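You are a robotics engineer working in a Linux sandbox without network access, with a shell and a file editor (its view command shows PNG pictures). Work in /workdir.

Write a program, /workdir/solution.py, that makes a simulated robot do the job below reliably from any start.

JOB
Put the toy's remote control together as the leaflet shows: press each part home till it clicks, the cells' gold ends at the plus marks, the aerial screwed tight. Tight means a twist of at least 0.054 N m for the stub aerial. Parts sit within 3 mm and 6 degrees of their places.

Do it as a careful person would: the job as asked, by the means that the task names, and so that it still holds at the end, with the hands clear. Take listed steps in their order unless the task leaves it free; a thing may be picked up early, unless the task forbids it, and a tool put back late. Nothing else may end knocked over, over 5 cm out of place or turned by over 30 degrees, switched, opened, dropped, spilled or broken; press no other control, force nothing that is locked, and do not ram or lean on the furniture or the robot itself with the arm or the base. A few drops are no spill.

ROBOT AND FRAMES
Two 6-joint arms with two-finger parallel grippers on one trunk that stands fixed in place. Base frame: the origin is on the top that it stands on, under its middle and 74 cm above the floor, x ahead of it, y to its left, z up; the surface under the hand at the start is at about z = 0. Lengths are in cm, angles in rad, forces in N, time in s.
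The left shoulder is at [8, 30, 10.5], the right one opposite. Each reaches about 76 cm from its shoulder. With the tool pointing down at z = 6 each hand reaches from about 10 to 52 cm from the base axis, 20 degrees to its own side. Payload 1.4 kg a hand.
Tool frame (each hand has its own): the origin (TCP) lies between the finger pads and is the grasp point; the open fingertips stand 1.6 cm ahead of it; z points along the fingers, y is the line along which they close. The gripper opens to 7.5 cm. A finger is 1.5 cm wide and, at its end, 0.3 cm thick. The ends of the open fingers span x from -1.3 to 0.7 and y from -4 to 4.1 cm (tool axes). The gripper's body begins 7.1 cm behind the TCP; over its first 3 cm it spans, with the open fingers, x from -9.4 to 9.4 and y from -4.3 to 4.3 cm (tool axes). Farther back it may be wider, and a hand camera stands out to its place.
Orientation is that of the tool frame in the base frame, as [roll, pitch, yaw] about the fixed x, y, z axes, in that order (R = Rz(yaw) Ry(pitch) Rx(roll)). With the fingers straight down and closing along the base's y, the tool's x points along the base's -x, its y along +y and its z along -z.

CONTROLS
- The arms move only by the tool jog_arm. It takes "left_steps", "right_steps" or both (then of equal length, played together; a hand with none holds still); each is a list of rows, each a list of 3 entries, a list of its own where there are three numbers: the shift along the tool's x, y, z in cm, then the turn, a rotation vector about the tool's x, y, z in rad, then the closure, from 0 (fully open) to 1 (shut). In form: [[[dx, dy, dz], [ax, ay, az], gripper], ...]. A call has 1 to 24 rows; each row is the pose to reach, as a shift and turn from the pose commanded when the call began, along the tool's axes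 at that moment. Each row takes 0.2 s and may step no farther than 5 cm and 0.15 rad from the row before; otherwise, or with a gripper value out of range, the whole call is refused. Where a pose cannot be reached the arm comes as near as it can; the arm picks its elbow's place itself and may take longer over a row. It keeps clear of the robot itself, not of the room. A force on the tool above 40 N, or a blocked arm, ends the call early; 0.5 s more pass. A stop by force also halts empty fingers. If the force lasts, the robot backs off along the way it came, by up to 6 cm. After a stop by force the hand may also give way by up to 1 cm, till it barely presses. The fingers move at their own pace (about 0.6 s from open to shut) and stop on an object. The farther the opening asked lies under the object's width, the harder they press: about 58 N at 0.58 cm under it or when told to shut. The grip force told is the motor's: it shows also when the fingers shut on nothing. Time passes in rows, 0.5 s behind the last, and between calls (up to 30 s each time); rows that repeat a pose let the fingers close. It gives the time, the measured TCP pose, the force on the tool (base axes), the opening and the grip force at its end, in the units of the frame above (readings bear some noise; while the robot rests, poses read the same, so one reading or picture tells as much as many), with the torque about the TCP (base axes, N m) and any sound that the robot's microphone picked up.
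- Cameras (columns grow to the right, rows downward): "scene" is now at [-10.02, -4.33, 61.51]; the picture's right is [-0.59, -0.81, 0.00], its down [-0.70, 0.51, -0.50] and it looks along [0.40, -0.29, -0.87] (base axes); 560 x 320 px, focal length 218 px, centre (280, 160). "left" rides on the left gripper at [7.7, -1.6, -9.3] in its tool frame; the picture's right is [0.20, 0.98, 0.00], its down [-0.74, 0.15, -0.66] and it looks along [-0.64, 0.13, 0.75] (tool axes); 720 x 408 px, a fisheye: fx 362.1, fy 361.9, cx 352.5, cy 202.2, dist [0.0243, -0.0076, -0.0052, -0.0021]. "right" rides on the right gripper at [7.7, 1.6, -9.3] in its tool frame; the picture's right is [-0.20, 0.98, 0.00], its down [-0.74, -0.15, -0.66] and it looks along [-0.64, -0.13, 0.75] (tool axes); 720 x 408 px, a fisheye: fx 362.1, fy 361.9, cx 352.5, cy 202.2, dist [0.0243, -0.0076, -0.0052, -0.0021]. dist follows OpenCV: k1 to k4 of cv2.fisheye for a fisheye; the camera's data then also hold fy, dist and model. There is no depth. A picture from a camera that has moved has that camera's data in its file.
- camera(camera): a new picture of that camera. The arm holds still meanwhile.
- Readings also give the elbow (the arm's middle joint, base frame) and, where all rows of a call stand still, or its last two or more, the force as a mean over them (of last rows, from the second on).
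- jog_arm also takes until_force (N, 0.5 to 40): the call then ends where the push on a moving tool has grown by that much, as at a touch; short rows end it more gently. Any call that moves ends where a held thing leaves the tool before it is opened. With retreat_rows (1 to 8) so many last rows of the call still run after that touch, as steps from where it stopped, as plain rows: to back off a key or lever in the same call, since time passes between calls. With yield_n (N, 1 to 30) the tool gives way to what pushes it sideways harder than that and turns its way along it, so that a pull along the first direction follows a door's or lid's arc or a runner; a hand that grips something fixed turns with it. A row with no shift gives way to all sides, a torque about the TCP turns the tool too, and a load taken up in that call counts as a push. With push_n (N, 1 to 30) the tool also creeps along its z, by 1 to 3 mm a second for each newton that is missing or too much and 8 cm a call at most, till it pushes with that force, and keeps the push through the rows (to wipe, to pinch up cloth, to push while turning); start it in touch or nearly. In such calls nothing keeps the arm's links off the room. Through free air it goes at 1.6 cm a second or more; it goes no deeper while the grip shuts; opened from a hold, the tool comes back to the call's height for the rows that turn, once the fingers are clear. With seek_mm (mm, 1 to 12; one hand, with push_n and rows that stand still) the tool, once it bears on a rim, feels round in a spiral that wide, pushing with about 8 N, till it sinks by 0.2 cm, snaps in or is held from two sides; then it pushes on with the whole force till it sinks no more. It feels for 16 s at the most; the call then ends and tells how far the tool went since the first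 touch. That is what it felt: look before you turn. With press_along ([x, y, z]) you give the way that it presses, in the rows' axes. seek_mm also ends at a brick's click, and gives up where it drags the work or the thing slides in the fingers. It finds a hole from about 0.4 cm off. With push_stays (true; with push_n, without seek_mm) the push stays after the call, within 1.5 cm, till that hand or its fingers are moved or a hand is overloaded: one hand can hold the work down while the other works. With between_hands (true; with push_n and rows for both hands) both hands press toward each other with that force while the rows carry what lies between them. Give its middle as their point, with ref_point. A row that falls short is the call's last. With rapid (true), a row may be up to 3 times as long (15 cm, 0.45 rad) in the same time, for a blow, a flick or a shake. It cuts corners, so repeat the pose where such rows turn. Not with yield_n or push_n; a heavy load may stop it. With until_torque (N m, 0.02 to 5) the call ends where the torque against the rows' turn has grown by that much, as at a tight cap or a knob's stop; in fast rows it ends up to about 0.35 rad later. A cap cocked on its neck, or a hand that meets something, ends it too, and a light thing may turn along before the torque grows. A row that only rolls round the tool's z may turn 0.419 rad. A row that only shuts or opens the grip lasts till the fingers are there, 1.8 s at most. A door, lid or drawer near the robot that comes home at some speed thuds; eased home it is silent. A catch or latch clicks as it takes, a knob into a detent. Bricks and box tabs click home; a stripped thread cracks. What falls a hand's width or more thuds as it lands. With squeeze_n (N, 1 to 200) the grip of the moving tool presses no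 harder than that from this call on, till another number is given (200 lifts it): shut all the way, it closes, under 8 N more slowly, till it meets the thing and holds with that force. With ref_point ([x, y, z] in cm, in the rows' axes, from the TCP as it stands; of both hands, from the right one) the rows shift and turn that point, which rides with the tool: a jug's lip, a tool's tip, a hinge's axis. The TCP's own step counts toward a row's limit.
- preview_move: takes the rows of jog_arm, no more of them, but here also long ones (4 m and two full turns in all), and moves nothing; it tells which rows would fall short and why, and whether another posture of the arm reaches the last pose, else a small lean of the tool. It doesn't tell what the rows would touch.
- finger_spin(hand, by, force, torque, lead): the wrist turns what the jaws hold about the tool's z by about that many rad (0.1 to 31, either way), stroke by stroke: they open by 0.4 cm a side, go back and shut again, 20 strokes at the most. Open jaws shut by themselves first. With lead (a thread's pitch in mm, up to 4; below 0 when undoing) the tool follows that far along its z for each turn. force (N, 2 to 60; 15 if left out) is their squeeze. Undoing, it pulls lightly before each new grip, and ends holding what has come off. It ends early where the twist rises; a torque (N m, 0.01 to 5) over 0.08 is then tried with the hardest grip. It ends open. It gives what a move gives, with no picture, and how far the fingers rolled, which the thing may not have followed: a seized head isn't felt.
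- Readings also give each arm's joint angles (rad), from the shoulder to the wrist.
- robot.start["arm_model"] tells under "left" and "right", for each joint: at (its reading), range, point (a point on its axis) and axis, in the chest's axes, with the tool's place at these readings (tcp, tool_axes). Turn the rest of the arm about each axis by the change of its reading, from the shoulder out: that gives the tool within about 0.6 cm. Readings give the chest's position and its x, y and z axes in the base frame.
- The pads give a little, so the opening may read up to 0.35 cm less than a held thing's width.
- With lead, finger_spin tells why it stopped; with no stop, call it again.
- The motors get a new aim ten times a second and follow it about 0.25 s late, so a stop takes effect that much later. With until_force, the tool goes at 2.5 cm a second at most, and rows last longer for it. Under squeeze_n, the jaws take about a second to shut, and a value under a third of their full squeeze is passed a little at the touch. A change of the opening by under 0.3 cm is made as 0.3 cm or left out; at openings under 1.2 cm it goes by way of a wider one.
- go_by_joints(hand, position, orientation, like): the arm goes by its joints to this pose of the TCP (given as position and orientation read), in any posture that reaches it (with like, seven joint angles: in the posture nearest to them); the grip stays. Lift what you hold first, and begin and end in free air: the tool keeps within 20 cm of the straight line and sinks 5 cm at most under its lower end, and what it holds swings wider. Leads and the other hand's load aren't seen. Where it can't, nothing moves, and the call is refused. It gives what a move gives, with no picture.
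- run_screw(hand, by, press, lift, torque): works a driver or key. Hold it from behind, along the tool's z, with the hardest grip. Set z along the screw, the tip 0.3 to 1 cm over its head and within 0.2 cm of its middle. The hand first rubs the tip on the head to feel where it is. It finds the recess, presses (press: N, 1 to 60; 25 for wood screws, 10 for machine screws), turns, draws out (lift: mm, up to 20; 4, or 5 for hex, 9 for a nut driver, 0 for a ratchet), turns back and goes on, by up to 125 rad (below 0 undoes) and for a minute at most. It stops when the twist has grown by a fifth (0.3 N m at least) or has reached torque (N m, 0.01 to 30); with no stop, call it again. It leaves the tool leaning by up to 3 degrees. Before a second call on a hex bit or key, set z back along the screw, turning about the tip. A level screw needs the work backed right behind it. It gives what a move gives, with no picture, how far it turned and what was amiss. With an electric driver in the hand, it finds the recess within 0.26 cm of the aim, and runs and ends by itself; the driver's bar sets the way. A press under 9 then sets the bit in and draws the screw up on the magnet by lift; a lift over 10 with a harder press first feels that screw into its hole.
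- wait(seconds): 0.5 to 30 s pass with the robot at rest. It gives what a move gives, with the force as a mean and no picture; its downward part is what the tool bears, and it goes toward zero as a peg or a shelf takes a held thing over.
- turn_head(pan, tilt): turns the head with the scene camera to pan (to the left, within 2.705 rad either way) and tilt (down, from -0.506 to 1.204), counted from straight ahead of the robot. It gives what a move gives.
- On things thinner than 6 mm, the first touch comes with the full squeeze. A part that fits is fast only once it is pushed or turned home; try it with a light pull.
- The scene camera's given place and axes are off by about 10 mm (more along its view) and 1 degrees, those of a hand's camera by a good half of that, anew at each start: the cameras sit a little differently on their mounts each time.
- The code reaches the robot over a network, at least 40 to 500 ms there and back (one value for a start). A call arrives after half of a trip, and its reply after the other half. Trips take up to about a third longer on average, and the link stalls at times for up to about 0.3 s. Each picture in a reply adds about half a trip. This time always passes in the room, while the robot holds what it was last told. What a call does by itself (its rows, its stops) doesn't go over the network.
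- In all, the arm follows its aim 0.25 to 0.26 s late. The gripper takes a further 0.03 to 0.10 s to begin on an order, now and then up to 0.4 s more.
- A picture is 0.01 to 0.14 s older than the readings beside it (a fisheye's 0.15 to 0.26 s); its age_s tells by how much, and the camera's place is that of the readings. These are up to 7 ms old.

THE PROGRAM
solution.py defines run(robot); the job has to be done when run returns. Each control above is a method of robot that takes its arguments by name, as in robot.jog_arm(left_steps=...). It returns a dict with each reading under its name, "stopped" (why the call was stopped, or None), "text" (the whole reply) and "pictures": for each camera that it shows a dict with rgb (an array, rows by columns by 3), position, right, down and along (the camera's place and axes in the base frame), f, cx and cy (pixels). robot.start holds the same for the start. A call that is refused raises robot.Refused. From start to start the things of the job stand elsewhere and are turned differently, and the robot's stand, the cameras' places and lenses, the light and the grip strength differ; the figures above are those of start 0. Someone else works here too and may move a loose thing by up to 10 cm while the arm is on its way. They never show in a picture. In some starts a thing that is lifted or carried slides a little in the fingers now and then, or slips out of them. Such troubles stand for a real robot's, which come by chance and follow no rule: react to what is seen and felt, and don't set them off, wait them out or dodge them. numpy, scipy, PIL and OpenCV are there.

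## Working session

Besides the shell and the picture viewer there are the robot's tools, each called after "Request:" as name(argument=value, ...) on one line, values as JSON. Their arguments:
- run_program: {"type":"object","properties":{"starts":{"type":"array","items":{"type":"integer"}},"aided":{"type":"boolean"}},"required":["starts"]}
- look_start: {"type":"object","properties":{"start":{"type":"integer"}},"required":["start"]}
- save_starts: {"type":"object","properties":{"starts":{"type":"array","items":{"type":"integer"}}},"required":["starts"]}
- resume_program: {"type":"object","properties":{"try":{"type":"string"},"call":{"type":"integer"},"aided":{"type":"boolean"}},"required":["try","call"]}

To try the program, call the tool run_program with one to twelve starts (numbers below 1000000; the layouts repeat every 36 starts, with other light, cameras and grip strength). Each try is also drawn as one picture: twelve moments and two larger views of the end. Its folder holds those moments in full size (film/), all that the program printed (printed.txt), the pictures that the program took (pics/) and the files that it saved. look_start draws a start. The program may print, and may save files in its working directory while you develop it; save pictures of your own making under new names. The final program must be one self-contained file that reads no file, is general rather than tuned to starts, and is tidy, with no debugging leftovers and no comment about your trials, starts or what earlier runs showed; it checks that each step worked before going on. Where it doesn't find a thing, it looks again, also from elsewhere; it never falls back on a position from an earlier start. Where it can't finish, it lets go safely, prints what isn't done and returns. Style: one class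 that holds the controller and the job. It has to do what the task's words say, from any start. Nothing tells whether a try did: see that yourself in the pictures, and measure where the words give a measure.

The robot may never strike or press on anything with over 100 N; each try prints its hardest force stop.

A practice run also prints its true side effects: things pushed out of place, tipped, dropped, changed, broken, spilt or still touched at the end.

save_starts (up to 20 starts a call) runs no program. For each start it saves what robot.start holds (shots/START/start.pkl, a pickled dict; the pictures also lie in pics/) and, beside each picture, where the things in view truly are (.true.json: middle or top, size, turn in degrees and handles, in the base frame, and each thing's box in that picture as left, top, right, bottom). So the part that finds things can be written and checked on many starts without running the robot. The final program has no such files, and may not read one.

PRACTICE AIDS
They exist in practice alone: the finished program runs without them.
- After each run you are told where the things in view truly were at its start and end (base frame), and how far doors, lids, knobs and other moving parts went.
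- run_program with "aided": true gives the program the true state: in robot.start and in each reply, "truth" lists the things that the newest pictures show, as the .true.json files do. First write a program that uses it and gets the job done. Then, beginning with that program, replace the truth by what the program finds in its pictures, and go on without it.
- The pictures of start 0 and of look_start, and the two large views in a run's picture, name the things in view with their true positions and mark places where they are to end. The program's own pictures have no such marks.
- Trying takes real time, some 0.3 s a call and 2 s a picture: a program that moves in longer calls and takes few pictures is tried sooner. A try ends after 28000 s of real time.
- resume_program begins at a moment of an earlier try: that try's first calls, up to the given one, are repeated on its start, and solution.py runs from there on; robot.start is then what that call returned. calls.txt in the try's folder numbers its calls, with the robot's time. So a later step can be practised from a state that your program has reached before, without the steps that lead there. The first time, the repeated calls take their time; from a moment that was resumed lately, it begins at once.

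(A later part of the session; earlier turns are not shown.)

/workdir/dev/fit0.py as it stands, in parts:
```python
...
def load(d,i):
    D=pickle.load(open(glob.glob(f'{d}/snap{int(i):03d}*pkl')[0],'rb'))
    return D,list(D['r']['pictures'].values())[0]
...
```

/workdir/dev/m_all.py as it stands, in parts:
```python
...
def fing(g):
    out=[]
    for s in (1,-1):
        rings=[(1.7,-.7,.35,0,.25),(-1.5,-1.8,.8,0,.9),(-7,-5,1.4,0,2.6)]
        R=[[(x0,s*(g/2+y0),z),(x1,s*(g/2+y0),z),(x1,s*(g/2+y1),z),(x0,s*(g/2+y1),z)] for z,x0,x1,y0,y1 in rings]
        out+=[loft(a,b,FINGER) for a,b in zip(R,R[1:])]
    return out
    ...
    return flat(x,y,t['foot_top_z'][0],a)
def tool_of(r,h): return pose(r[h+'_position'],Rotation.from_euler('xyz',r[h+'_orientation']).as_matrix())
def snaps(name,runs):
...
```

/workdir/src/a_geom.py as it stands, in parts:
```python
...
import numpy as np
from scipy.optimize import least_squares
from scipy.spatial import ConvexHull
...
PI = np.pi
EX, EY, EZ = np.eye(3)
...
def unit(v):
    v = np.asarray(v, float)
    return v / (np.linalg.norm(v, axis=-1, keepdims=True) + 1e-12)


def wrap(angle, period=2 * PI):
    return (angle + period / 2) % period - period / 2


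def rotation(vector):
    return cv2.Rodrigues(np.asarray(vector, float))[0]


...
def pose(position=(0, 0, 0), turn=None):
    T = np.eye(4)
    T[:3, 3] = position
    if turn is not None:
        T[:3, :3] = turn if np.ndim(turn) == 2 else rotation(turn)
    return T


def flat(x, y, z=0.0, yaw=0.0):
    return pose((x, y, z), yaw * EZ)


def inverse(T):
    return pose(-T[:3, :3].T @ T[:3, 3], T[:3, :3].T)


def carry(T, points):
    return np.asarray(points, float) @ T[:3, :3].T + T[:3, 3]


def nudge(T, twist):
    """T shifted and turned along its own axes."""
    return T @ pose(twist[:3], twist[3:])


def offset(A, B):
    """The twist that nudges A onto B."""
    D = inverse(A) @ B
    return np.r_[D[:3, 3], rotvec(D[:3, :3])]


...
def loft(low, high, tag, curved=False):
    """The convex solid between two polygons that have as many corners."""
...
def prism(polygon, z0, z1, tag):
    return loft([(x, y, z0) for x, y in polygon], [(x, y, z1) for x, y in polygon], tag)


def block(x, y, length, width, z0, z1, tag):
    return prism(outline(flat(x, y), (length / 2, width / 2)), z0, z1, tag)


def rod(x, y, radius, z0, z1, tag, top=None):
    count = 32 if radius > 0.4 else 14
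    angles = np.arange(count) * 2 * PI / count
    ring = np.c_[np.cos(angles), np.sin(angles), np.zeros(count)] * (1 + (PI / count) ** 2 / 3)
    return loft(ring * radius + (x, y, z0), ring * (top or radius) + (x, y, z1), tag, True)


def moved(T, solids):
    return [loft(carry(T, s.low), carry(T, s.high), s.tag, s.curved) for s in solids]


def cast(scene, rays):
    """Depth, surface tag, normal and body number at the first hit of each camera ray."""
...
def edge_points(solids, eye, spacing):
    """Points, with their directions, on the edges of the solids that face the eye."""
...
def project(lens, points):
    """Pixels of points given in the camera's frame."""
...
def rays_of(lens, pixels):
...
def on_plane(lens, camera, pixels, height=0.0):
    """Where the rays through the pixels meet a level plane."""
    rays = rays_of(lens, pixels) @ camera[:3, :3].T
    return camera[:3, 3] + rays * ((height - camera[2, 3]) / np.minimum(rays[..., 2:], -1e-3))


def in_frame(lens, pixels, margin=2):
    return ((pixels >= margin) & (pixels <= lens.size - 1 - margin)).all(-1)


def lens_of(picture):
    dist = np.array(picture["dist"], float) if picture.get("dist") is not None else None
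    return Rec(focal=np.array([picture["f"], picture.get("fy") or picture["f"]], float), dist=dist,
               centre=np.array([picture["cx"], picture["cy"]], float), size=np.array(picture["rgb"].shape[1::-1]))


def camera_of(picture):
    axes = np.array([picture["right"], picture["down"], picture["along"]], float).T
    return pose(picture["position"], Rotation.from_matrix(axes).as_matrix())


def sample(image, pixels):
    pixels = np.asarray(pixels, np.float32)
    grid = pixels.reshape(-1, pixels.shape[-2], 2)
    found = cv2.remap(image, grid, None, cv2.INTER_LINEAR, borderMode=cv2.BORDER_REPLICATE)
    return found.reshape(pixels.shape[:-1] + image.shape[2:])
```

View /workdir/pics/m.png

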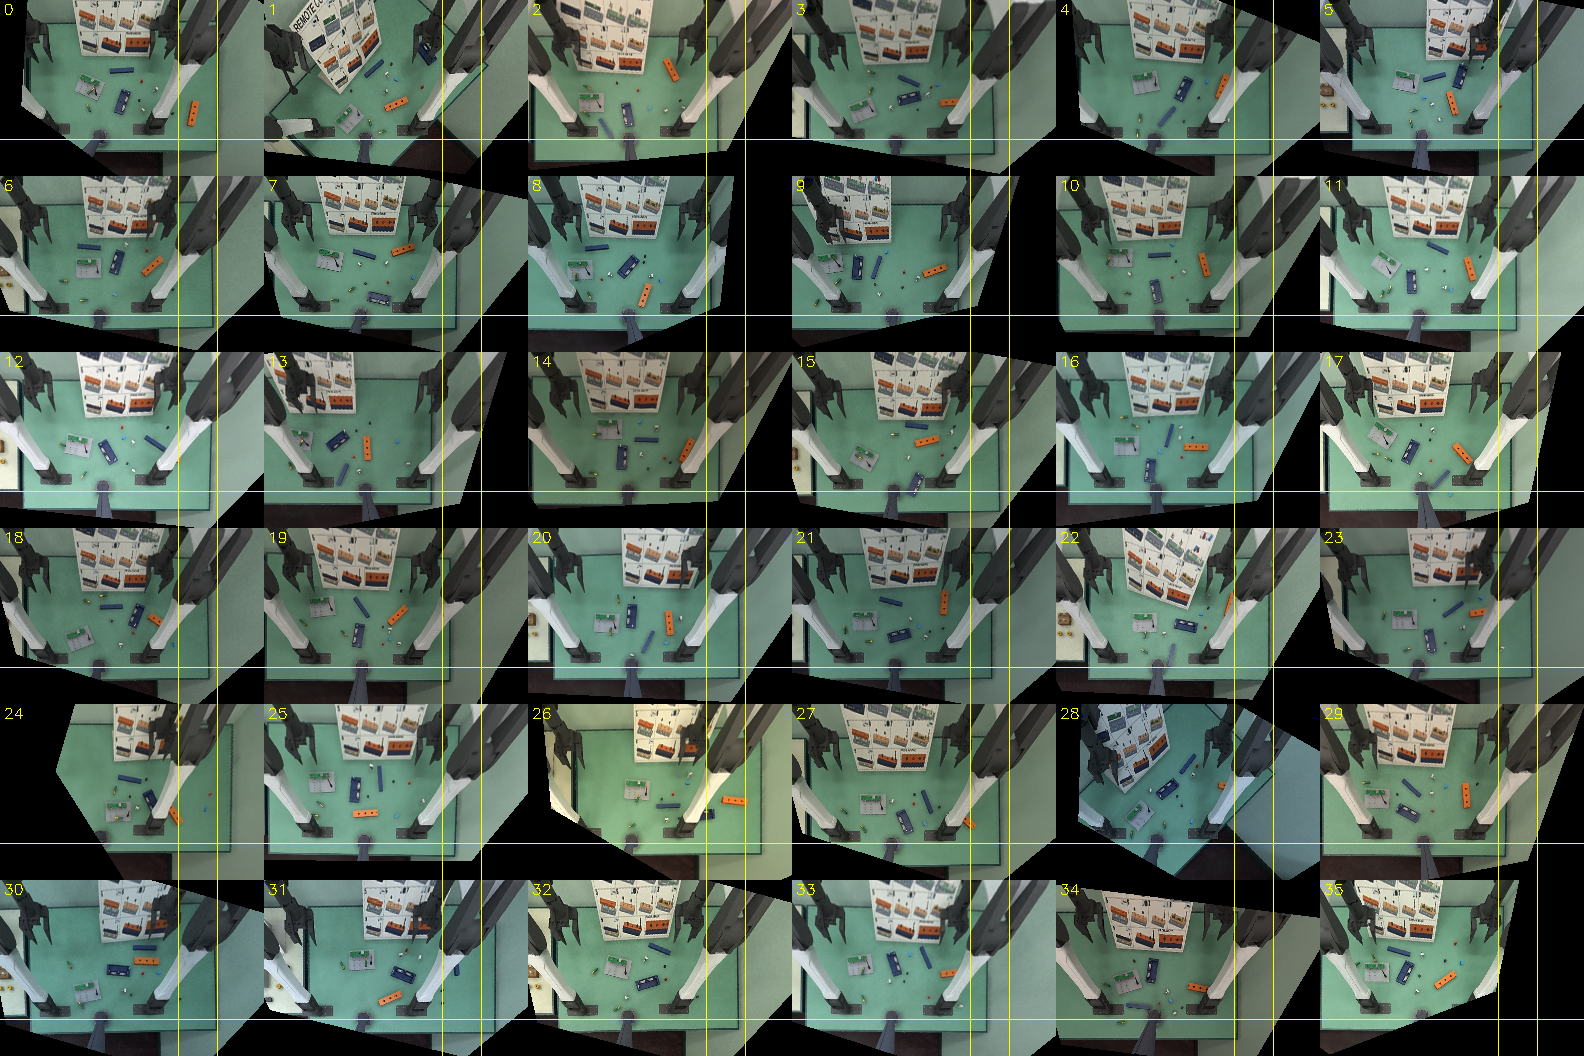

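View /workdir/runs/007_start23/film/06_36s.png

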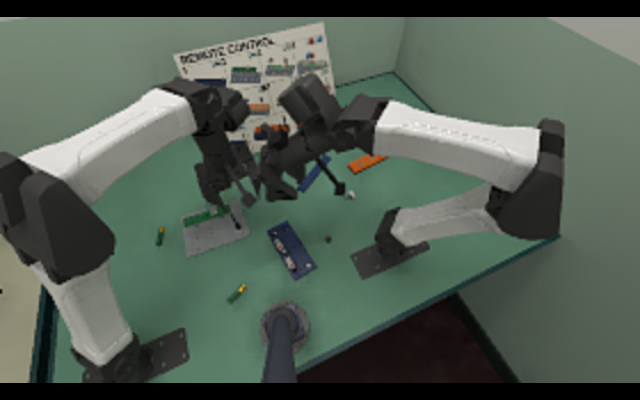

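```bash
cd /workdir && cat > src/b_parts.py <<'E'


# ---------------------------------------------------------------- the parts

TABLE, NAVY, PALE, DARK, RED, ORANGE, SKY, GREEN, OLIVE, GOLD = range(10)

# Each colour against the table's: brightness, red over green, blue over green (as logs), spread of the hue.
TONES = [(TABLE, 0.05, 0.0, 0.0, 0.05), (TABLE, -0.3, 0.0, 0.0, 0.05), (TABLE, -0.65, -0.03, -0.02, 0.05),
         (NAVY, -0.6, 0.1, 0.54, 0.1), (NAVY, -1.0, -0.02, 0.48, 0.11), (NAVY, -1.55, -0.03, 0.62, 0.15),
         (PALE, 0.4, 0.33, 0.12, 0.07), (PALE, 0.0, 0.29, 0.1, 0.07), (PALE, -0.3, 0.26, 0.08, 0.06),
         (DARK, -0.85, 0.3, 0.13, 0.08), (DARK, -1.3, 0.17, 0.07, 0.1), (DARK, -1.9, 0.3, 0.0, 0.16),
         (RED, -0.55, 1.45, 0.0, 0.2), (RED, -0.9, 1.2, 0.02, 0.18),
         (ORANGE, -0.2, 0.96, -0.59, 0.15), (ORANGE, -0.8, 0.79, -0.46, 0.15), (ORANGE, -1.3, 0.8, -0.4, 0.15),
         (SKY, -0.13, -0.45, 0.49, 0.14), (SKY, -0.7, -0.6, 0.42, 0.14),
         (GREEN, -0.62, -0.6, -0.33, 0.1), (GREEN, -1.1, -0.62, -0.32, 0.1),
         (OLIVE, -0.62, -0.27, -0.17, 0.07), (OLIVE, -1.0, -0.33, -0.2, 0.07),
         (GOLD, -0.25, 0.47, -0.9, 0.2), (GOLD, -0.7, 0.25, -0.8, 0.2), (GOLD, 0.2, 0.45, -0.5, 0.12)]

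BOARD_ROW, CELL_ROW, STUD = 1.15, -1.905, 6.86
RIM, CELL_RADIUS, REST_TOP = 1.15, 0.71, 0.6
TIP, TIP_X = 1.6, 0.16
LYING = pose((0, 1.35, 1.0), PI / 2 * EX)


def disc(x, y, radius, z, tag=DARK):
    return rod(x, y, radius, z, z + 0.005, tag)


def case_solids():
    solids = [block(0, 0, 14.9, 6.1, 0, 0.25, NAVY), block(0, -0.74, 14, 0.24, 0, RIM, NAVY),
              rod(0, BOARD_ROW, 0.29, 0.25, 1.17, NAVY), rod(STUD, BOARD_ROW, 0.19, RIM, 3.38, PALE),
              rod(-STUD, BOARD_ROW, 0.2, RIM, 1.62, NAVY)]
    for side in (1, -1):
        solids += [block(side * 6.865, 0, 1.27, 6.2, 0, RIM, NAVY), block(0, side * 2.982, 12.46, 0.236, 0, RIM, NAVY),
                   rod(side * 5.62, BOARD_ROW, 0.4, 0.25, 1.17, NAVY), rod(side * 5.62, BOARD_ROW, 0.18, 1.17, 1.65, NAVY),
                   rod(side * STUD, CELL_ROW, 0.2, RIM, 1.62, NAVY),
                   block(side * 2.81, CELL_ROW, 3.04, 1.24, 0.25, 0.26, PALE)]
        for x in (1.0, 4.62):
            solids.append(block(side * x, CELL_ROW, 0.42, 2.0, 0.25, 0.63, NAVY))
            solids += [block(side * x, CELL_ROW + y, 0.42, 0.25, 0.25, RIM, NAVY) for y in (0.875, -0.875)]
    for x in (-5.61, 0, 5.61):
        tab = block(x, CELL_ROW, 0.54, 1.0, 0.25, 1.58, NAVY)
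        solids += [tab, loft(tab.high, block(x, CELL_ROW, 0.08, 1.0, 0, 1.74, PALE).high, PALE)]
    return solids


def mark_solids(x, way):
    """The plus and minus marks of the cell bay at x, the plus towards way."""
    return [block(x + way, CELL_ROW, 0.8, 0.18, 0.25, 0.27, RED), block(x + way, CELL_ROW, 0.18, 0.8, 0.25, 0.27, RED),
            block(x - way, CELL_ROW, 0.6, 0.18, 0.25, 0.27, DARK)]


def board_solids():
    solids = [block(0, 0, 12.2, 2.9, 0, 0.16, GREEN), block(1.9, 0, 1.62, 1.79, 0.16, 1.08, PALE),
              rod(0, 0, 0.2, 0.16, 0.63, DARK)]
    for side in (1, -1):
        pins = [(-1.9, side * 0.7)] + [(side * 4.1 + x, y) for x in (0.5, -0.5) for y in (0.5, -0.5)]
        solids += [disc(side * 5.6, 0, 0.19, 0.16)] + [rod(x, y, 0.125, 0.16, 0.71, PALE) for x, y in pins]
    return solids


def switch_solids():
    return [block(0, 0, 2, 2, 0, 0.9, PALE), rod(0, 0, 0.51, 0.9, 1.21, DARK, 0.23), rod(0, 0, 0.2, 1.21, 2.62, PALE)]


def face_solids():
    solids = [block(0, 0, 15, 3.8, 0, 1.38, ORANGE), disc(6.83, 0, 0.27, 1.38)]
    solids += [disc(x, 0, 0.62, 1.38) for x in (-4.1, 0, 4.1)]
    for side in (1, -1):
        arrow = side * np.array([(1.51, 0), (1.02, 0.26), (1.02, -0.26)])
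        solids += [prism(arrow + (4.1, 0), 1.38, 1.385, DARK), prism(arrow[:, ::-1] - (4.1, 0), 1.38, 1.385, DARK)]
    return solids


def aerial_solids():
    return [rod(0, 0, 0.68, 0, 1.3, DARK), rod(0, 0, 0.6, 1.3, 1.8, DARK, 0.3), rod(0, 0, 0.29, 1.8, 6.6, DARK, 0.2),
            rod(0, 0, 0.22, 6.55, 6.7, RED, 0.33), rod(0, 0, 0.33, 6.7, 7.0, RED), rod(0, 0, 0.33, 7.0, 7.2, RED, 0.15)]


def cell_solids():
    return moved(pose(turn=PI / 2 * EY), [rod(0, 0, CELL_RADIUS, -2.5, 1.0, OLIVE), rod(0, 0, CELL_RADIUS, 1.0, 2.45, GOLD)])


def finger_solids(opening):
    """Both fingers in the tool's frame; each ring is z, the far x, the inner y and the outer y."""
    rings = [(TIP, -0.4, -0.02, 0.275), (-1.05, -2.87, 0.08, 0.74), (-6.0, -6.7, 0.39, 2.8)]
    solids = []
    for side in (1, -1):
        loops = [[(x, side * (opening / 2 + y), z) for x, y in ((0.72, inner), (0.72, outer), (far, outer), (far, inner))]
                 for z, far, inner, outer in rings]
        solids += [loft(a, b, DARK) for a, b in zip(loops, loops[1:])]
    return solids


def kind(solids, colours, period=2 * PI):
    """A kind of part; period is the turn about its z after which it looks the same (0: any)."""
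    corners = np.vstack([np.vstack([s.low, s.high]) for s in solids])
    return Rec(solids=solids, colours=colours, period=period, low=corners.min(0), high=corners.max(0))


KINDS = {
    "case": kind(case_solids(), [NAVY]),
    "rest": kind([block(0, 0, 16, 12.4, REST_TOP - 0.02, REST_TOP, PALE)], [PALE], PI),
    "board": kind(board_solids(), [GREEN]),
    "switch": kind(switch_solids(), [PALE], PI / 2),
    "lying switch": kind(moved(LYING, switch_solids()), [PALE]),
    "button": kind([rod(0, 0, 0.815, 0, 0.54, RED), rod(0, 0, 0.58, 0.54, 1.58, RED),
                    rod(0, 0, 0.58, 1.58, 1.8, RED, 0.46)], [RED], 0),
    "module": kind([block(0, 0, 1.3, 2.6, 0, 0.87, SKY)], [SKY], PI),
    "face cover": kind(face_solids(), [ORANGE]),
    "knob": kind([rod(0, 0, 0.75, 0, 0.97, DARK), rod(0, 0, 0.75, 0.97, 1.17, DARK, 0.61)], [DARK], 0),
    "aerial": kind(aerial_solids(), [DARK], 0),
    "cell": kind(cell_solids(), [OLIVE, GOLD]),
    "battery cover": kind([block(0, 0, 15, 2.35, 0, 1.19, NAVY)], [NAVY], PI),
}
E
cat > src/c_vision.py <<'E'


# ---------------------------------------------------------------- finding parts in pictures

def pixel_grid(lens, step=1):
    return np.dstack(np.meshgrid(np.arange(0, lens.size[0], step), np.arange(0, lens.size[1], step)))


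def table_colour(picture):
    """The colour of the table top before the robot, which serves as the white balance."""
    lens = lens_of(picture)
    ground = on_plane(lens, camera_of(picture), pixel_grid(lens, 3))
    rgb = picture["rgb"][::3, ::3].astype(float) + 4
    near = (abs(ground[..., 0] - 25) < 18) & (abs(ground[..., 1]) < 38)
    rgb = rgb[near & (rgb[..., 1] > 1.15 * rgb[..., 0]) & (rgb[..., 1] > 45)]
    hues = np.log(rgb[:, [0, 2]] / rgb[:, 1:2])
    typical = np.median(hues, 0)
    for radius in (0.1, 0.06, 0.04):
        alike = np.linalg.norm(hues - typical, axis=1) < radius
        typical = np.median(hues[alike], 0) if alike.any() else typical
    return np.exp([typical[0], 0, typical[1]]) * np.percentile(rgb[:, 1], 60)


def develop(picture, white, camera):
    """A picture with each pixel's odds of showing each of the colours."""
    ratio = ((picture["rgb"] + 4.0) / white).astype(np.float32)
    logs = np.log(cv2.GaussianBlur(ratio, (0, 0), 0.6))
    light, red, blue = logs.mean(2), logs[..., 0] - logs[..., 1], logs[..., 2] - logs[..., 1]
    odds = np.zeros((GOLD + 1,) + light.shape, np.float32)
    for tag, l, r, b, spread in TONES:
        misfit = ((light - l) / 0.3) ** 2 + ((red - r) ** 2 + (blue - b) ** 2) / spread ** 2
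        odds[tag] = np.maximum(odds[tag], (1 + misfit / 6) ** -4)
    odds /= odds.sum(0) + 0.002
    return Rec(lens=lens_of(picture), camera=camera, odds=odds, image=np.sqrt(ratio), light=light,
               hidden=np.zeros(light.shape, bool))


def paint(shot, solids, T, grow=2):
    """The pixels that the solids cover; T places them in the camera's frame."""
    mask = np.zeros(shot.light.shape, np.uint8)
    for s in solids:
        points = carry(T, np.vstack([s.low, s.high, (s.low + s.high) / 2]))
        points = points[points[:, 2] > 0.5]
        if len(points) > 2:
            cv2.fillConvexPoly(mask, cv2.convexHull(project(shot.lens, points).round().astype(np.int32)), 1)
    return cv2.dilate(mask, np.ones((2 * grow + 1,) * 2, np.uint8)) > 0


def look_up(shot, pixels):
    """Rows and columns of the pixels, and whether anything can be seen there."""
    columns, rows = np.moveaxis(np.clip(pixels.round(), 0, shot.lens.size - 1).astype(int), -1, 0)
    return rows, columns, in_frame(shot.lens, pixels, 0) & ~shot.hidden[rows, columns]


def probes_of(solids, T, count):
    """Points on what shows of a body and on a rim around it, with their tags (-1: rim) and weights."""
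    corners = carry(T, np.vstack([np.vstack([s.low, s.high]) for s in solids]))
    ahead = unit(corners.mean(0))
    across = unit(np.cross(EY, ahead))
    axes = np.array([across, np.cross(ahead, across), ahead])
    seen = corners @ axes.T
    seen = seen[:, :2] / np.maximum(seen[:, 2:], 1.0)
    step = np.sqrt(ConvexHull(seen).volume / count)
    grid = np.dstack(np.meshgrid(*[np.arange(a - 3 * step, b + 3 * step, step) for a, b in zip(seen.min(0), seen.max(0))]))
    rays = unit(np.dstack([grid, np.ones(grid.shape[:2])]).reshape(-1, 3) @ axes)
    depth, tags, _, bodies = cast([(solids, T)], rays)
    inside = (bodies == 0).reshape(grid.shape[:2])
    gap, nearest = distance_transform_edt(~inside, return_indices=True)
    depth = depth.reshape(inside.shape)[tuple(nearest)].ravel()
    keep = gap.ravel() < 2.3
    tags = np.where(bodies == 0, tags, -1)[keep]
    weights = 1 / np.sqrt(np.bincount(tags + 1)[tags + 1] + 3)
    return Rec(points=carry(inverse(T), rays[keep] * depth[keep, None]), tags=tags, weights=weights / weights.sum())


def likeness(shot, probes, colours, poses):
    """How well the picture's colours agree with a body at each of the poses, from -1 to 1."""
    points = probes.points @ poses[:, :3, :3].transpose(0, 2, 1) + poses[:, None, :3, 3]
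    rows, columns, shown = look_up(shot, project(shot.lens, points))
    own = sum(shot.odds[colour, rows, columns] for colour in colours)
    agree = np.where(probes.tags < 0, 1 - own, shot.odds[probes.tags, rows, columns])
    weights = probes.weights * shown
    return ((2 * agree - 1) * weights).sum(1) / (0.7 * weights.sum(1) + 0.3)


def search(shot, solids, colours, T, shifts, turns=(0.0,), count=200):
    """The best of the poses that the shifts (camera's axes) and the turns about its own z make of T."""
    found = []
    for turn in turns:
        turned = T @ flat(0, 0, 0, turn)
        poses = np.repeat(turned[None], len(shifts), 0)
        poses[:, :3, 3] += shifts
        scores = likeness(shot, probes_of(solids, turned, count), colours, poses)
        found.append((scores.max(), poses[scores.argmax()]))
    return max(found, key=lambda entry: entry[0])


def lattice(axes, reach, steps):
    """Shifts along the axes (columns), in so many steps to each side up to each reach."""
    ticks = [np.arange(-n, n + 1) * r / max(n, 1) for r, n in zip(reach, steps)]
    return np.stack(np.meshgrid(*ticks), -1).reshape(-1, 3) @ axes.T


def visible_edges(shot, solids, T, others, spacing):
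    """The body's edge points that show, with their pixels, normals and the tags on either side."""
    points, directions = edge_points(solids, inverse(T)[:3, 3], spacing)
    seen = carry(T, points)
    pixels = project(shot.lens, seen)
    normals = unit(project(shot.lens, seen + 0.01 * directions @ T[:3, :3].T) - pixels)[:, ::-1] * (1, -1)
    keep = in_frame(shot.lens, pixels, 3) & look_up(shot, pixels)[2]
    points, seen, pixels, normals = points[keep], seen[keep], pixels[keep], normals[keep]
    rays = [unit(seen)] + [rays_of(shot.lens, pixels + side * normals) for side in (-0.7, 0.7)]
    depth, tags, faces, bodies = [np.reshape(a, (3, len(points)) + a.shape[1:])
                                  for a in cast([(solids, T)] + list(others), np.vstack(rays))]
    depth = np.minimum(depth, 1e3)
    grazed = abs((faces[0] * rays[0]).sum(1)) < 0.2
    keep = depth[0] > np.linalg.norm(seen, axis=1) - np.where(grazed, 0.2, 0.03)
    keep &= (tags[1] != tags[2]) | ((faces[1] * faces[2]).sum(1) < 0.9) | (abs(depth[1] - depth[2]) > 0.3)
    keep &= (bodies[1:] == 0).any(0)
    return Rec(points=points[keep], pixels=pixels[keep], normals=normals[keep], tags=tags[1:, keep],
               own=bodies[1:, keep] == 0)


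def match(shot, edges, span):
    """How far along its normal each edge lies in the picture, and how sure that is."""
    steps = np.arange(-span - 1.5, span + 1.51, 0.25)
    line = edges.pixels[:, None] + steps[:, None] * edges.normals[:, None]
    along = (edges.normals[:, ::-1] * (1, -1))[:, None]
    profile = sum(sample(shot.image, line + k * along) for k in (-1, 0, 1)) / 3
    slope = np.linalg.norm(profile[:, 4:] - profile[:, :-4], axis=2)
    slope = cv2.GaussianBlur(slope, (7, 1), 1.5, sigmaY=0.01)[:, 3:-3]
    steps, line = steps[6:-6], line[:, 6:-6]
    odds = []
    for side in (-1.6, 1.6):
        rows, columns, _ = look_up(shot, line + side * edges.normals[:, None])
        odds.append([shot.odds[tags[:, None], rows, columns] for tags in edges.tags])
    differ = edges.tags[0] != edges.tags[1]
    gains = [np.where(differ[:, None], odds[k][k] - odds[1 - k][k], 0.4 * odds[k][k]) for k in (0, 1)]
    colour = np.clip(np.maximum(*gains) + 0.3 * np.minimum(*gains), 0, 1)
    middle = slope[:, 1:-1]
    peak = (middle > slope[:, :-2]) & (middle >= slope[:, 2:]) & (middle > 0.015)
    sure = np.minimum(middle / 0.06, 1) * (0.15 + 0.85 * colour) * peak
    best = (sure * np.sqrt(middle) * np.exp(-(steps / span) ** 2)).argmax(1)
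    index = np.arange(len(best))
    before, at, after = slope[index, best], slope[index, best + 1], slope[index, best + 2]
    shift = steps[best] + 0.125 * (before - after) / np.minimum(before - 2 * at + after, -1e-9)
    return np.where(sure[index, best] > 0, shift, 0), sure[index, best]


def belief(T, sigmas, axes=None):
    """A pose with its information matrix; the sigmas are along the axes (columns), else along its own."""
    turn = np.kron(np.eye(2), np.eye(3) if axes is None else axes.T @ T[:3, :3])
    return Rec(pose=T, information=turn.T @ np.diag(1 / np.square(sigmas)) @ turn)


def edge_equations(lens, T, edges, targets):
    """The edges' distances from their targets and how these change as T is nudged."""
    seen = carry(T, edges.points)
    pixels = project(lens, seen)
    slopes = np.stack([((project(lens, seen + 1e-3 * axis) - pixels) * edges.normals).sum(1) * 1e3
                       for axis in T[:3, :3].T], 1)
    return ((pixels - targets) * edges.normals).sum(1), np.c_[slopes, np.cross(edges.points, slopes)]


def fit(views, T, prior, spans=(6, 4, 2.5, 1.5)):
    """Fits a body's pose in the camera's frame to its edges; each view is a shot, the solids and what else is there."""
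    for span in spans:
        matches = []
        for shot, solids, others in views:
            edges = visible_edges(shot, solids, T, others, np.linalg.norm(T[:3, 3]) * 2.5 / shot.lens.focal[0])
            if len(edges.points) >= 8:
                shift, sure = match(shot, edges, span)
                matches.append((shot.lens, edges, edges.pixels + shift[:, None] * edges.normals, sure))
        if not matches:
            return Rec(pose=T, information=np.zeros((6, 6)), quality=0.0, count=0)
        sure = np.concatenate([m[3] for m in matches])
        for _ in range(4):
            misses, slopes = map(np.concatenate, zip(*[edge_equations(m[0], T, m[1], m[2]) for m in matches]))
            weights = sure / (1 + (misses / (span / 3)) ** 2)
            weights *= min(1.0, 60 / (weights.sum() + 1e-9)) / 0.4 ** 2
            information = slopes.T @ (slopes * weights[:, None])
            pull = slopes.T @ (weights * misses) + prior.information @ offset(prior.pose, T)
            T = nudge(T, -np.linalg.solve(information + prior.information, pull))
    contrast = np.concatenate([m[1].tags[0] != m[1].tags[1] for m in matches])
    found = (abs(misses) < 1.0) & (sure > 0.25)
    return Rec(pose=T, information=information, quality=found[contrast].sum() / (contrast.sum() + 5), count=found.sum())


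def blobs(shot, colours, least):
    """The pixels of each patch of these colours."""
    mask = ((sum(shot.odds[colour] for colour in colours) > 0.5) & ~shot.hidden).astype(np.uint8)
    joined = cv2.morphologyEx(mask, cv2.MORPH_CLOSE, np.ones((3, 3), np.uint8))
    count, labels, stats, _ = cv2.connectedComponentsWithStats(joined)
    return [np.argwhere(labels == k)[:, ::-1] for k in range(1, count) if stats[k, cv2.CC_STAT_AREA] >= least]
E
sed -i 's/^from scipy.optimize import least_squares/from scipy.ndimage import distance_transform_edt\nfrom scipy.optimize import least_squares/' src/a_geom.py
cat > dev/lib.py <<'E'
import sys,pickle,glob,time,json
np_=__import__('numpy'); np_.set_printoptions(suppress=True,linewidth=200,precision=3)
for _f in sorted(glob.glob('/workdir/src/[a-d]_*.py')): exec(compile(open(_f).read(),_f,'exec'))
def tool_of(r,h): return pose(r[h+'_position'],Rotation.from_euler('xyz',r[h+'_orientation']).as_matrix())
def draw(rgb,items,crop=None,sc=3,gam=0.65,text=''):
    im=(255*(rgb[:,:,::-1]/255.)**gam).astype(np.uint8)
    if crop is None:
        pts=np.vstack(items); crop=[max(0,int(pts[:,0].min())-12),max(0,int(pts[:,1].min())-12),int(pts[:,0].max())+12,int(pts[:,1].max())+12]
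    im=cv2.resize(im[crop[1]:crop[3],crop[0]:crop[2]],None,fx=sc,fy=sc,interpolation=cv2.INTER_CUBIC)
    for uv,c in zip(items,[(0,255,255),(255,0,255),(255,255,0),(0,0,255)]*25):
        for u,v in ((uv-crop[:2]+.5)*sc-.5).round().astype(int):
            if 0<=v<im.shape[0] and 0<=u<im.shape[1]: im[v,u]=c
    cv2.putText(im,str(text),(2,12),0,0.42,(255,255,255))
    return im
def sheet(ims,W=1500):
    rows=[];cur=[];w=0
    for im in ims:
        im=im[:,:W]
        if w+im.shape[1]>W: rows.append(cur);cur=[];w=0
        cur.append(im);w+=im.shape[1]
    rows.append(cur); out=[]
    for r in rows:
        h=max(i.shape[0] for i in r); o=np.zeros((h,W,3),np.uint8); x=0
        for i in r: o[:i.shape[0],x:x+i.shape[1]]=i; x+=i.shape[1]
        out.append(o)
    return np.vstack(out)
PAL=np.array([(90,140,90),(160,40,20),(255,255,255),(0,0,0),(0,0,255),(0,130,255),(255,200,0),(0,255,0),(0,120,100),(0,230,230)],np.uint8)
def classes(shot): 
    im=PAL[shot.odds.argmax(0)]; im[shot.odds.max(0)<0.4]=(200,0,200); return im
E
cat > dev/t_fing.py <<'E'
exec(open('/workdir/dev/lib.py').read())
V=pickle.load(open('dev/fingV.pkl','rb')); C,X,NOM=pickle.load(open('dev/fing.pkl','rb'))
W={(v['s'],v['h']):table_colour(v['p']) for v in V[:72]}
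def cal(vs):
    v=vs[0]; T0=inverse(NOM[v['h']])
    views=[(develop(u['p'],W[u['s'],u['h']],None),finger_solids(u['g']),[]) for u in vs]
    for sh,_,_ in views: sh.hidden[335:]=True
    sc,T=search(views[0][0],views[0][1],[DARK],T0,lattice(np.eye(3),(1.2,1.2,1.6),(6,6,4)),count=600)
    r=fit(views,T,belief(T0,[.5,.5,.6,.012,.012,.012]),(10,7,5,3,2,1.5))
    return sc,r,offset(NOM[v['h']],inverse(r.pose))
out=[]
for s in (3,6,21,23,25,32,35):
    for h in ('left','right'):
        vs=[v for v in V if v['s']==s and v['h']==h and v['g']>.5]
        a=cal(vs[:1]); b=cal(vs); print(s,h,round(a[0],2),round(a[1].quality,2),round(b[1].quality,2),b[2],'tip diff',carry(a[1].pose,[0,0,1.6])-carry(b[1].pose,[0,0,1.6]),np.degrees(offset(a[1].pose,b[1].pose)[3:]).round(1))
R=[cal([v]) for v in V[:72]]; print(np.round([r[1].quality for r in R],2)); x=np.array([r[2] for r in R]); print(x.mean(0),x.std(0),abs(x).max(0))
E
export OMP_NUM_THREADS=1; time python dev/t_fing.py
```

```text
3 left 0.67 0.81 0.83 [-0.099  0.297 -0.793 -0.005  0.003  0.014] tip diff [ 0.001 -0.    -0.004] [-0.  0. -0.]
3 right 0.63 0.9 0.93 [-0.225 -0.3   -0.076 -0.     0.009  0.003] tip diff [ 0.     0.001 -0.007] [ 0.1 -0.   0.1]
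6 left 0.63 0.89 0.9 [ 0.16  -0.237  0.301 -0.005 -0.005  0.003] tip diff [-0.     0.004 -0.011] [-0.  0. -0.]
6 right 0.65 0.82 0.8 [ 0.211  0.26  -0.609 -0.008 -0.009  0.001] tip diff [-0.001 -0.    -0.009] [0.1 0.  0.1]
21 left 0.69 0.81 0.84 [ 0.449  0.548 -0.08  -0.003 -0.004  0.004] tip diff [-0.    -0.004  0.001] [0. 0. 0.]
21 right 0.68 0.87 0.87 [ 0.319 -0.063 -0.958  0.006  0.004 -0.002] tip diff [ 0.002  0.004 -0.015] [0.  0.1 0. ]
23 left 0.7 0.86 0.87 [-0.126  0.126 -0.268  0.001 -0.003  0.001] tip diff [ 0.002 -0.002  0.003] [-0. -0. -0.]
23 right 0.64 0.92 0.94 [ 0.266 -0.371  0.883  0.01   0.008 -0.004] tip diff [ 0.003 -0.002  0.005] [ 0.  0. -0.]
25 left 0.7 0.87 0.86 [ 0.536 -0.212 -0.543 -0.005  0.001 -0.016] tip diff [-0.004  0.002 -0.004] [0.  0.1 0.1]
25 right 0.68 0.86 0.89 [-0.295  0.138 -0.11  -0.004  0.005 -0.014] tip diff [-0.    -0.003  0.004] [-0. -0. -0.]
32 left 0.65 0.83 0.84 [-0.051  0.271 -0.349 -0.002  0.002 -0.001] tip diff [-0.001  0.    -0.003] [0. 0. 0.]
32 right 0.64 0.89 0.89 [ 0.472 -0.344 -0.49  -0.003  0.001  0.001] tip diff [ 0.002  0.004 -0.005] [ 0.  0. -0.]
35 left 0.64 0.94 0.85 [-0.214 -0.146  1.292  0.005  0.011 -0.002] tip diff [ 0.001 -0.001 -0.005] [-0.1 -0.  -0.1]
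35 right 0.61 0.96 0.94 [ 0.739 -0.391  1.348 -0.005  0.003  0.005] tip diff [ 0.     0.004 -0.004] [0.  0.  0.1]
[0.82 0.92 0.91 0.83 0.82 0.89 0.81 0.9  0.87 0.88 0.91 0.82 0.89 0.82 0.8  0.86 0.95 0.87 0.92 0.87 0.86 0.92 0.87 0.82 0.84 0.94 0.93 0.92 0.89 0.86 0.85 0.9  0.91 0.96 0.9  0.95 0.92 0.88 0.91
 0.85 0.94 0.88 0.81 0.87 0.82 0.8  0.86 0.92 0.88 0.86 0.87 0.86 0.77 0.89 0.82 0.82 0.83 0.9  0.91 0.94 0.86 0.89 0.81 0.87 0.83 0.89 0.94 0.84 0.9  0.87 0.94 0.96]
[ 0.041 -0.123 -0.054 -0.     0.001  0.   ] [0.317 0.367 0.657 0.006 0.005 0.006] [0.752 0.87  1.447 0.016 0.012 0.015]
real	0m18.167s
user	0m17.623s
sys	0m0.456s
```

```bash
cd /workdir && cat > src/d_arm.py <<'E'


# ---------------------------------------------------------------- the arms

HANDS = ("left", "right")
JOINTS = [0, 1, 3, 4, 5, 6]
AXES = np.array([EZ, EY, EY, EY, -EX, -EZ])
DOWN = np.diag([-1.0, 1.0, -1.0])


def turns_about(axis, angles):
    cross = np.cross(np.eye(3), axis)
    angles = np.asarray(angles, float)[..., None, None]
    return np.eye(3) + np.sin(angles) * cross + (1 - np.cos(angles)) * cross @ cross


def link_motions(points, axes, changes):
    """How each link moves when the joints turn by the changes; any leading axes are kept."""
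    motions, total = [], np.eye(4)
    for point, axis, angles in zip(points, axes, np.moveaxis(changes, -1, 0)):
        step = np.zeros(np.shape(angles) + (4, 4))
        step[..., :3, :3] = turns_about(axis, angles)
        step[..., :3, 3] = point - step[..., :3, :3] @ point
        step[..., 3, 3] = 1
        total = total @ step
        motions.append(total)
    return np.stack(motions, -3)


def arm_of(model, chest):
    """An arm's geometry, taken at the posture in which it points ahead with the tool straight down."""
    at = np.array(model["at"])[JOINTS]
    ranges = np.array(model["range"])[JOINTS]
    home = np.array([0, at[1], at[2], PI - at[1] - at[2], PI / 2, 0])
    points = np.array(model["point"])[JOINTS] + chest
    motions = link_motions(points, unit(np.array(model["axis"])[JOINTS]), home - at)
    points = np.array([carry(motion, point) for motion, point in zip(motions, points)])
    tool = pose(carry(motions[5], np.array(model["tcp"]) + chest), DOWN)
    points[:, 1] = tool[1, 3] = points[0, 1]
    points[4] = points[5] = points[5, 0], points[0, 1], points[4, 2]
    shoulder, elbow, wrist, centre = points[1:5]
    corner = elbow + 6 * rotation(-1.33 * EY) @ unit(wrist - elbow)
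    balls = [(0, shoulder - 3 * EZ, 5.5), (1, elbow, 5.0), (3, wrist, 4.2), (3, centre + 5 * EX, 4.0), (4, centre, 4.0)]
    balls += [(1, shoulder + share * (elbow - shoulder), 4.0) for share in (0.2, 0.4, 0.6, 0.8)]
    balls += [(2, corner + share * (wrist - corner), 4.2) for share in (0, 0.2, 0.4, 0.6, 0.8)]
    links, centres, radii = map(np.array, zip(*balls))
    return Rec(home=home, points=points, tool=tool, low=ranges[:, 0], high=ranges[:, 1],
               links=links, centres=centres, radii=radii, bias=np.zeros(6))


def forward(arm, joints):
    return link_motions(arm.points, AXES, joints - arm.home)[..., 5, :, :] @ arm.tool


def backward(arm, tools):
    """The joint angles that give the tool poses, elbow up; NaN where they are too far."""
    base, shoulder, elbow, wrist, centre = arm.points[:5]
    spot = tools[..., :3, :3] @ carry(inverse(arm.tool), centre) + tools[..., :3, 3] - base
    yaw = np.arctan2(spot[..., 1], spot[..., 0])
    M = turns_about(EZ, -yaw) @ tools[..., :3, :3] @ DOWN
    pitch = np.arctan2(M[..., 0, 2], M[..., 2, 2])
    lean, roll = np.arcsin(np.clip(M[..., 1, 2], -1, 1)), -np.arctan2(M[..., 1, 0], M[..., 1, 1])
    upper, fore, last, start = [v[2] + 1j * v[0] for v in (elbow - shoulder, wrist - elbow, centre - wrist, shoulder - base)]
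    goal = spot[..., 2] + 1j * np.hypot(spot[..., 0], spot[..., 1]) - start - last * np.exp(1j * pitch)
    cosine = (abs(goal) ** 2 - abs(upper) ** 2 - abs(fore) ** 2) / (2 * abs(upper * fore))
    bend = np.where(abs(cosine) <= 1, np.arccos(np.clip(cosine, -1, 1)), np.nan) - np.angle(fore / upper)
    with np.errstate(invalid="ignore"):
        swing = np.angle(goal / (upper + fore * np.exp(1j * bend)))
    return arm.home + np.stack([yaw, swing, bend, wrap(pitch - swing - bend), lean, roll], -1)


def leeway(arm, joints):
    """How far true joint angles stay inside the joints' ranges."""
    read = joints - arm.bias
    return np.nan_to_num(np.minimum(read - arm.low, arm.high - read).min(-1), nan=-1.0)


def jacobian(arm, joints, point):
    """Shift of a point that rides with the tool and turn of the tool, in the base's axes, for each joint."""
    motions = link_motions(arm.points, AXES, joints - arm.home)
    axes = np.einsum("kij,kj->ki", motions[:, :3, :3], AXES)
    pivots = np.einsum("kij,kj->ki", motions[:, :3, :3], arm.points) + motions[:, :3, 3]
    return np.c_[np.cross(axes, point - pivots), axes].T


def tool_of(reading, hand):
    return pose(reading[hand + "_position"], Rotation.from_euler("xyz", reading[hand + "_orientation"]).as_matrix())
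E
cat > dev/t_ik.py <<'E'
exec(open('/workdir/dev/lib.py').read())
for s in (0,5):
  st=pickle.load(open(f'shots/{s}/start.pkl','rb'))
  for h in HANDS:
    A=arm_of(st['arm_model'][h],np.array([0,0,10.5])); print(A.points[1:5].tolist()[3],carry(inverse(A.tool),A.points[4]),A.centres[9],backward(A,tool_of(st,h)),st[h+'_joint angles'])
q=np.random.uniform(A.low,A.high,(2000,6)); q[:,1]=np.random.uniform(-1,1.2,2000);q[:,2]=np.random.uniform(.5,2.5,2000); e=abs(backward(A,forward(A,q))-q).max(1); print(np.mean(e<1e-6))
e=[]
for f in glob.glob('runs/008_start3/snap*.pkl'):
    D=pickle.load(open(f,'rb'))['prev']; st=pickle.load(open(f'shots/3/start.pkl','rb'))
    for h in HANDS:
        A=arm_of(st['arm_model'][h],np.array([0,0,10.5])); e.append(backward(A,tool_of(D,h))-np.array(D[h+'_joint angles'])[JOINTS])
print(np.abs(e).max(0)*1000,np.std(e,0)*1000)
E
python dev/t_ik.py
cat src/[a-d]_*.py > solution.py; cat >> solution.py <<'E'
import pickle
def run(robot):
    r=robot.start; h='right'; A=arm_of(r['arm_model'][h],np.array([0,0,10.5])); log=[]
    aim=backward(A,tool_of(r,h))
    def play(qs,tag):
        nonlocal aim,r
        T=forward(A,aim); rows=[]
        for q in qs:
            o=offset(T,forward(A,q)); rows.append([o[:3].tolist(),o[3:].tolist(),0.])
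        r=robot.jog_arm(right_steps=rows); aim=qs[-1]
        log.append((tag,aim,backward(A,tool_of(r,h)),np.array(r[h+'_joint angles'])[JOINTS],r['t'],r[h+'_ft_force']))
    goal=backward(A,pose((24,-4,9),rotation(0.2*EZ)@DOWN))
    play(list(np.linspace(aim,goal,16)[1:]),'go')
    for step,n in ((0.001,22),(0.003,8)):
      for sg in (1,-1,1):
        for i in range(n): play([aim+sg*step*np.array([1,1,-1,1,1,1])],f'{step}')
    for i in range(4): play([aim]*5,'hold')
    pickle.dump(log,open('log.pkl','wb'))
E
```

```text
[44.69496887132313, 30.0, 27.33739408304968] [ -4.402   0.    -16.633] [20.805 30.    40.132] [-0.007  0.449  1.345  1.377  1.575 -0.007] [0.007, 0.45, 0.0, 1.342, 1.379, 1.567, 0.007]
[45.00012640148837, -30.0, 28.149142826076886] [ -4.405   0.    -16.628] [ 20.916 -30.     40.009] [0.007 0.464 1.291 1.418 1.567 0.006] [0.007, 0.464, 0.0, 1.29, 1.419, 1.567, 0.007]
[44.68678525426398, 30.0, 27.464201110311066] [ -4.397   0.    -16.633] [20.767 30.    40.138] [-0.007  0.448  1.34   1.379  1.577 -0.007] [0.007, 0.45, 0.0, 1.339, 1.381, 1.566, 0.007]
[45.00494767733749, -30.0, 28.22401530267701] [ -4.397   0.    -16.628] [ 20.905 -30.     40.003] [0.006 0.466 1.284 1.43  1.569 0.009] [0.007, 0.464, 0.0, 1.286, 1.429, 1.569, 0.009]
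0.864
[2443.4      3.499    5.207    3.746  511.986 2918.479] [755.825   0.985   1.085   0.914 104.937 847.616]
```

Request:
run_program(starts=[3,21,6])

```text
start 3: the program ran to its end; ended at 101 s after 95 calls; force stops 0; side effects: none; picture: runs/010_start3/film.png
truly, at the start (base frame, cm): remote control case middle [28.4, -9.0, 1.7], turned 103.0 degrees; horn button middle [35.4, -23.2, 0.9], turned 109.0 degrees; battery cell middle [33.7, 15.8, 0.7], turned 147.0 degrees; battery cell middle [45.8, 15.3, 0.7], turned 71.0 degrees; circuit board middle [23.7, 23.2, 2.0], turned -69.0 degrees; lever switch middle [29.7, -21.1, 1.0], turned -51.0 degrees; lever switch middle [21.8, 2.4, 1.0], turned -39.0 degrees; radio module middle [36.7, -27.6, 0.5], turned -155.0 degrees; face cover middle [25.3, -36.3, 0.7], turned 93.0 degrees; stub aerial middle [20.3, 14.6, 4.2], turned -69.0 degrees; battery cover middle [39.6, -8.9, 0.6], turned 66.0 degrees; parts rest middle [21.1, 21.1, 0.8], turned -69.0 degrees; remote control leaflet middle [61.0, -0.7, 13.3], turned -89.0 degrees; core pin holder middle [31.0, 71.5, 1.0], turned -90.0 degrees
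truly, at the end (base frame, cm): remote control case middle [28.4, -9.0, 1.7], turned 103.0 degrees; horn button middle [35.4, -23.2, 0.9], turned 109.0 degrees; battery cell middle [33.7, 15.8, 0.7], turned 147.0 degrees; battery cell middle [45.8, 15.3, 0.7], turned 71.0 degrees; circuit board middle [23.7, 23.2, 2.0], turned -69.0 degrees; lever switch middle [29.7, -21.1, 1.0], turned -51.0 degrees; lever switch middle [21.8, 2.4, 1.0], turned -39.0 degrees; radio module middle [36.7, -27.6, 0.5], turned -155.0 degrees; face cover middle [25.3, -36.3, 0.7], turned 93.0 degrees; lever knob middle [20.9, -14.3, 0.6], turned -11.0 degrees; stub aerial middle [20.3, 14.6, 4.2], turned -69.0 degrees; battery cover middle [39.6, -8.9, 0.6], turned 66.0 degrees; parts rest middle [21.1, 21.1, 0.8], turned -69.0 degrees; remote control leaflet middle [61.0, -0.7, 13.3], turned -89.0 degrees; core pin holder middle [31.0, 71.5, 1.0], turned -90.0 degrees

start 21: the program ran to its end; ended at 89 s after 95 calls; force stops 0; side effects: none; picture: runs/010_start21/film.png
truly, at the start (base frame, cm): remote control case middle [19.9, -3.0, 1.7], turned 104.0 degrees; horn button middle [24.1, -41.9, 0.9], turned 22.0 degrees; battery cell middle [23.8, 32.0, 0.7], turned 5.0 degrees; battery cell middle [16.3, 16.6, 0.7], turned -86.0 degrees; circuit board middle [32.7, 20.0, 2.0], turned -90.0 degrees; lever switch middle [18.0, -19.3, 1.0], turned -115.0 degrees; lever switch middle [29.6, -9.3, 1.0], turned -160.0 degrees; radio module middle [25.8, -16.1, 0.5], turned 62.0 degrees; face cover middle [40.4, -31.8, 0.7], turned -4.0 degrees; lever knob middle [22.4, -22.7, 0.6], turned -48.0 degrees; lever knob middle [24.3, -31.2, 0.6], turned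 77.0 degrees; stub aerial middle [26.5, 13.2, 4.2], turned -90.0 degrees; battery cover middle [41.7, 2.2, 0.6], turned 75.0 degrees; parts rest middle [29.5, 19.0, 0.8], turned -90.0 degrees; remote control leaflet middle [60.8, -5.5, 13.3], turned -87.0 degrees; core pin holder middle [31.0, 71.5, 1.0], turned -90.0 degrees
truly, at the end (base frame, cm): remote control case middle [19.9, -3.0, 1.7], turned 104.0 degrees; horn button middle [24.1, -41.9, 0.9], turned 22.0 degrees; battery cell middle [23.8, 32.0, 0.7], turned 5.0 degrees; battery cell middle [16.3, 16.6, 0.7], turned -86.0 degrees; circuit board middle [32.7, 20.0, 2.0], turned -90.0 degrees; lever switch middle [18.0, -19.3, 1.0], turned -115.0 degrees; lever switch middle [29.6, -9.3, 1.0], turned -160.0 degrees; radio module middle [25.8, -16.1, 0.5], turned 62.0 degrees; face cover middle [40.4, -31.8, 0.7], turned -4.0 degrees; lever knob middle [22.4, -22.7, 0.6], turned -48.0 degrees; lever knob middle [24.3, -31.2, 0.6], turned 77.0 degrees; stub aerial middle [26.5, 13.2, 4.2], turned -90.0 degrees; battery cover middle [41.7, 2.2, 0.6], turned 75.0 degrees; parts rest middle [29.5, 19.0, 0.8], turned -90.0 degrees; remote control leaflet middle [60.8, -5.5, 13.3], turned -87.0 degrees; core pin holder middle [31.0, 71.5, 1.0], turned -90.0 degrees

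start 6: the program ran to its end; ended at 110 s after 95 calls; force stops 0; side effects: none; picture: runs/010_start6/film.png
truly, at the start (base frame, cm): remote control case middle [34.8, -11.3, 1.7], turned 161.0 degrees; horn button middle [41.9, -30.6, 0.9], turned 179.0 degrees; battery cell middle [10.8, 10.3, 0.7], turned 93.0 degrees; battery cell middle [23.6, 23.3, 0.7], turned -90.0 degrees; circuit board middle [34.7, 8.0, 2.0], turned -91.0 degrees; lever switch middle [34.2, -45.6, 1.0], turned 33.0 degrees; lever switch middle [46.1, -17.7, 1.0], turned 61.0 degrees; radio module middle [14.2, -9.5, 0.5], turned 159.0 degrees; face cover middle [31.7, -33.7, 0.7], turned 130.0 degrees; stub aerial middle [28.4, 1.3, 4.2], turned -91.0 degrees; battery cover middle [44.8, 6.4, 0.6], turned -96.0 degrees; remote control leaflet middle [60.3, -14.0, 13.3], turned -90.0 degrees; parts rest middle [31.5, 7.0, 0.8], turned -91.0 degrees; core pin holder middle [31.0, 61.5, 1.0], turned -90.0 degrees
truly, at the end (base frame, cm): remote control case middle [34.8, -11.3, 1.7], turned 161.0 degrees; horn button middle [41.9, -30.6, 0.9], turned 179.0 degrees; battery cell middle [10.8, 10.3, 0.7], turned 93.0 degrees; battery cell middle [23.6, 23.3, 0.7], turned -90.0 degrees; circuit board middle [34.7, 8.0, 2.0], turned -91.0 degrees; lever switch middle [34.2, -45.6, 1.0], turned 33.0 degrees; lever switch middle [46.1, -17.7, 1.0], turned 61.0 degrees; radio module middle [14.2, -9.5, 0.5], turned 159.0 degrees; face cover middle [31.7, -33.7, 0.7], turned 130.0 degrees; stub aerial middle [28.4, 1.3, 4.2], turned -91.0 degrees; battery cover middle [44.8, 6.4, 0.6], turned -96.0 degrees; parts rest middle [31.5, 7.0, 0.8], turned -91.0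 degrees; core pin holder middle [31.0, 61.5, 1.0], turned -90.0 degrees; remote control leaflet middle [60.3, -14.0, 13.3], turned -90.0 degrees
```

```bash
cd /workdir && python - <<'E'
exec(open('/workdir/dev/lib.py').read())
W,H=500,150; im=np.full((H*6,W*3,3),255,np.uint8)
for c,s in enumerate((3,21,6)):
    L=pickle.load(open(f'runs/010_start{s}/log.pkl','rb')); a=np.array([l[1] for l in L]); r=np.array([l[2] for l in L]); 
    for j in range(6):
        y0=H*j+H-35*(j!=2)-115*(j==2)
        cv2.line(im,(c*W,y0),(c*W+W,y0),(200,200,200))
        for arr,col in ((a,(0,0,255)),(r,(255,0,0))):
            pts=np.c_[c*W+np.arange(len(L))*5+5,y0-(arr[:,j]-a[0,j])*4000].astype(np.int32); cv2.polylines(im,[pts],False,col)
    print(s,((r-a)[[0,22,44,66,74,82,90,94]]*1000).round(1).T.tolist())
cv2.imwrite('pics/m.png',im)
E
```

```text
3 [[-0.6, -4.0, 1.0, -5.9, -6.6, 3.3, -6.4, -6.3], [1.7, -0.9, 2.4, 0.8, -2.6, 13.5, 1.8, 2.1], [4.3, 3.1, -1.5, -4.1, 4.8, -11.4, 0.3, -0.1], [1.8, -5.3, 3.6, 0.3, -8.6, 7.5, -5.0, -4.9], [-1.6, -5.7, 0.9, -8.4, -6.8, 5.8, -7.1, -7.1], [3.8, -4.5, 2.4, -8.4, -4.6, 6.1, -8.4, -8.2]]
21 [[-2.3, -5.7, 2.4, -4.5, -5.4, 3.0, -1.2, -0.8], [1.8, -2.4, 8.6, -5.0, 1.7, 11.7, -8.1, -7.6], [-1.6, 0.7, -7.0, 9.1, -2.2, -7.4, 9.9, 9.6], [2.0, -1.7, 6.6, -5.9, 1.3, 5.6, -11.2, -11.5], [-3.7, -10.6, 6.9, -5.5, -10.3, 1.6, -4.2, -4.1], [-2.9, -6.3, 6.8, -7.0, -9.5, 5.6, -4.0, -5.6]]
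6 [[1.8, -0.2, 2.7, -1.9, 1.1, 2.5, -5.8, -5.5], [5.2, 0.6, 0.6, -5.7, -2.1, 7.0, -6.3, -5.7], [3.6, 2.6, 1.3, 9.3, 4.4, 3.9, 9.2, 8.0], [-5.2, -6.0, -1.1, -8.2, -7.2, -0.3, -11.5, -10.9], [-3.5, -2.1, 4.0, -7.2, -2.7, 0.9, -8.9, -8.9], [1.2, -2.6, 7.1, -7.4, 1.3, 4.1, -9.8, -9.5]]
```

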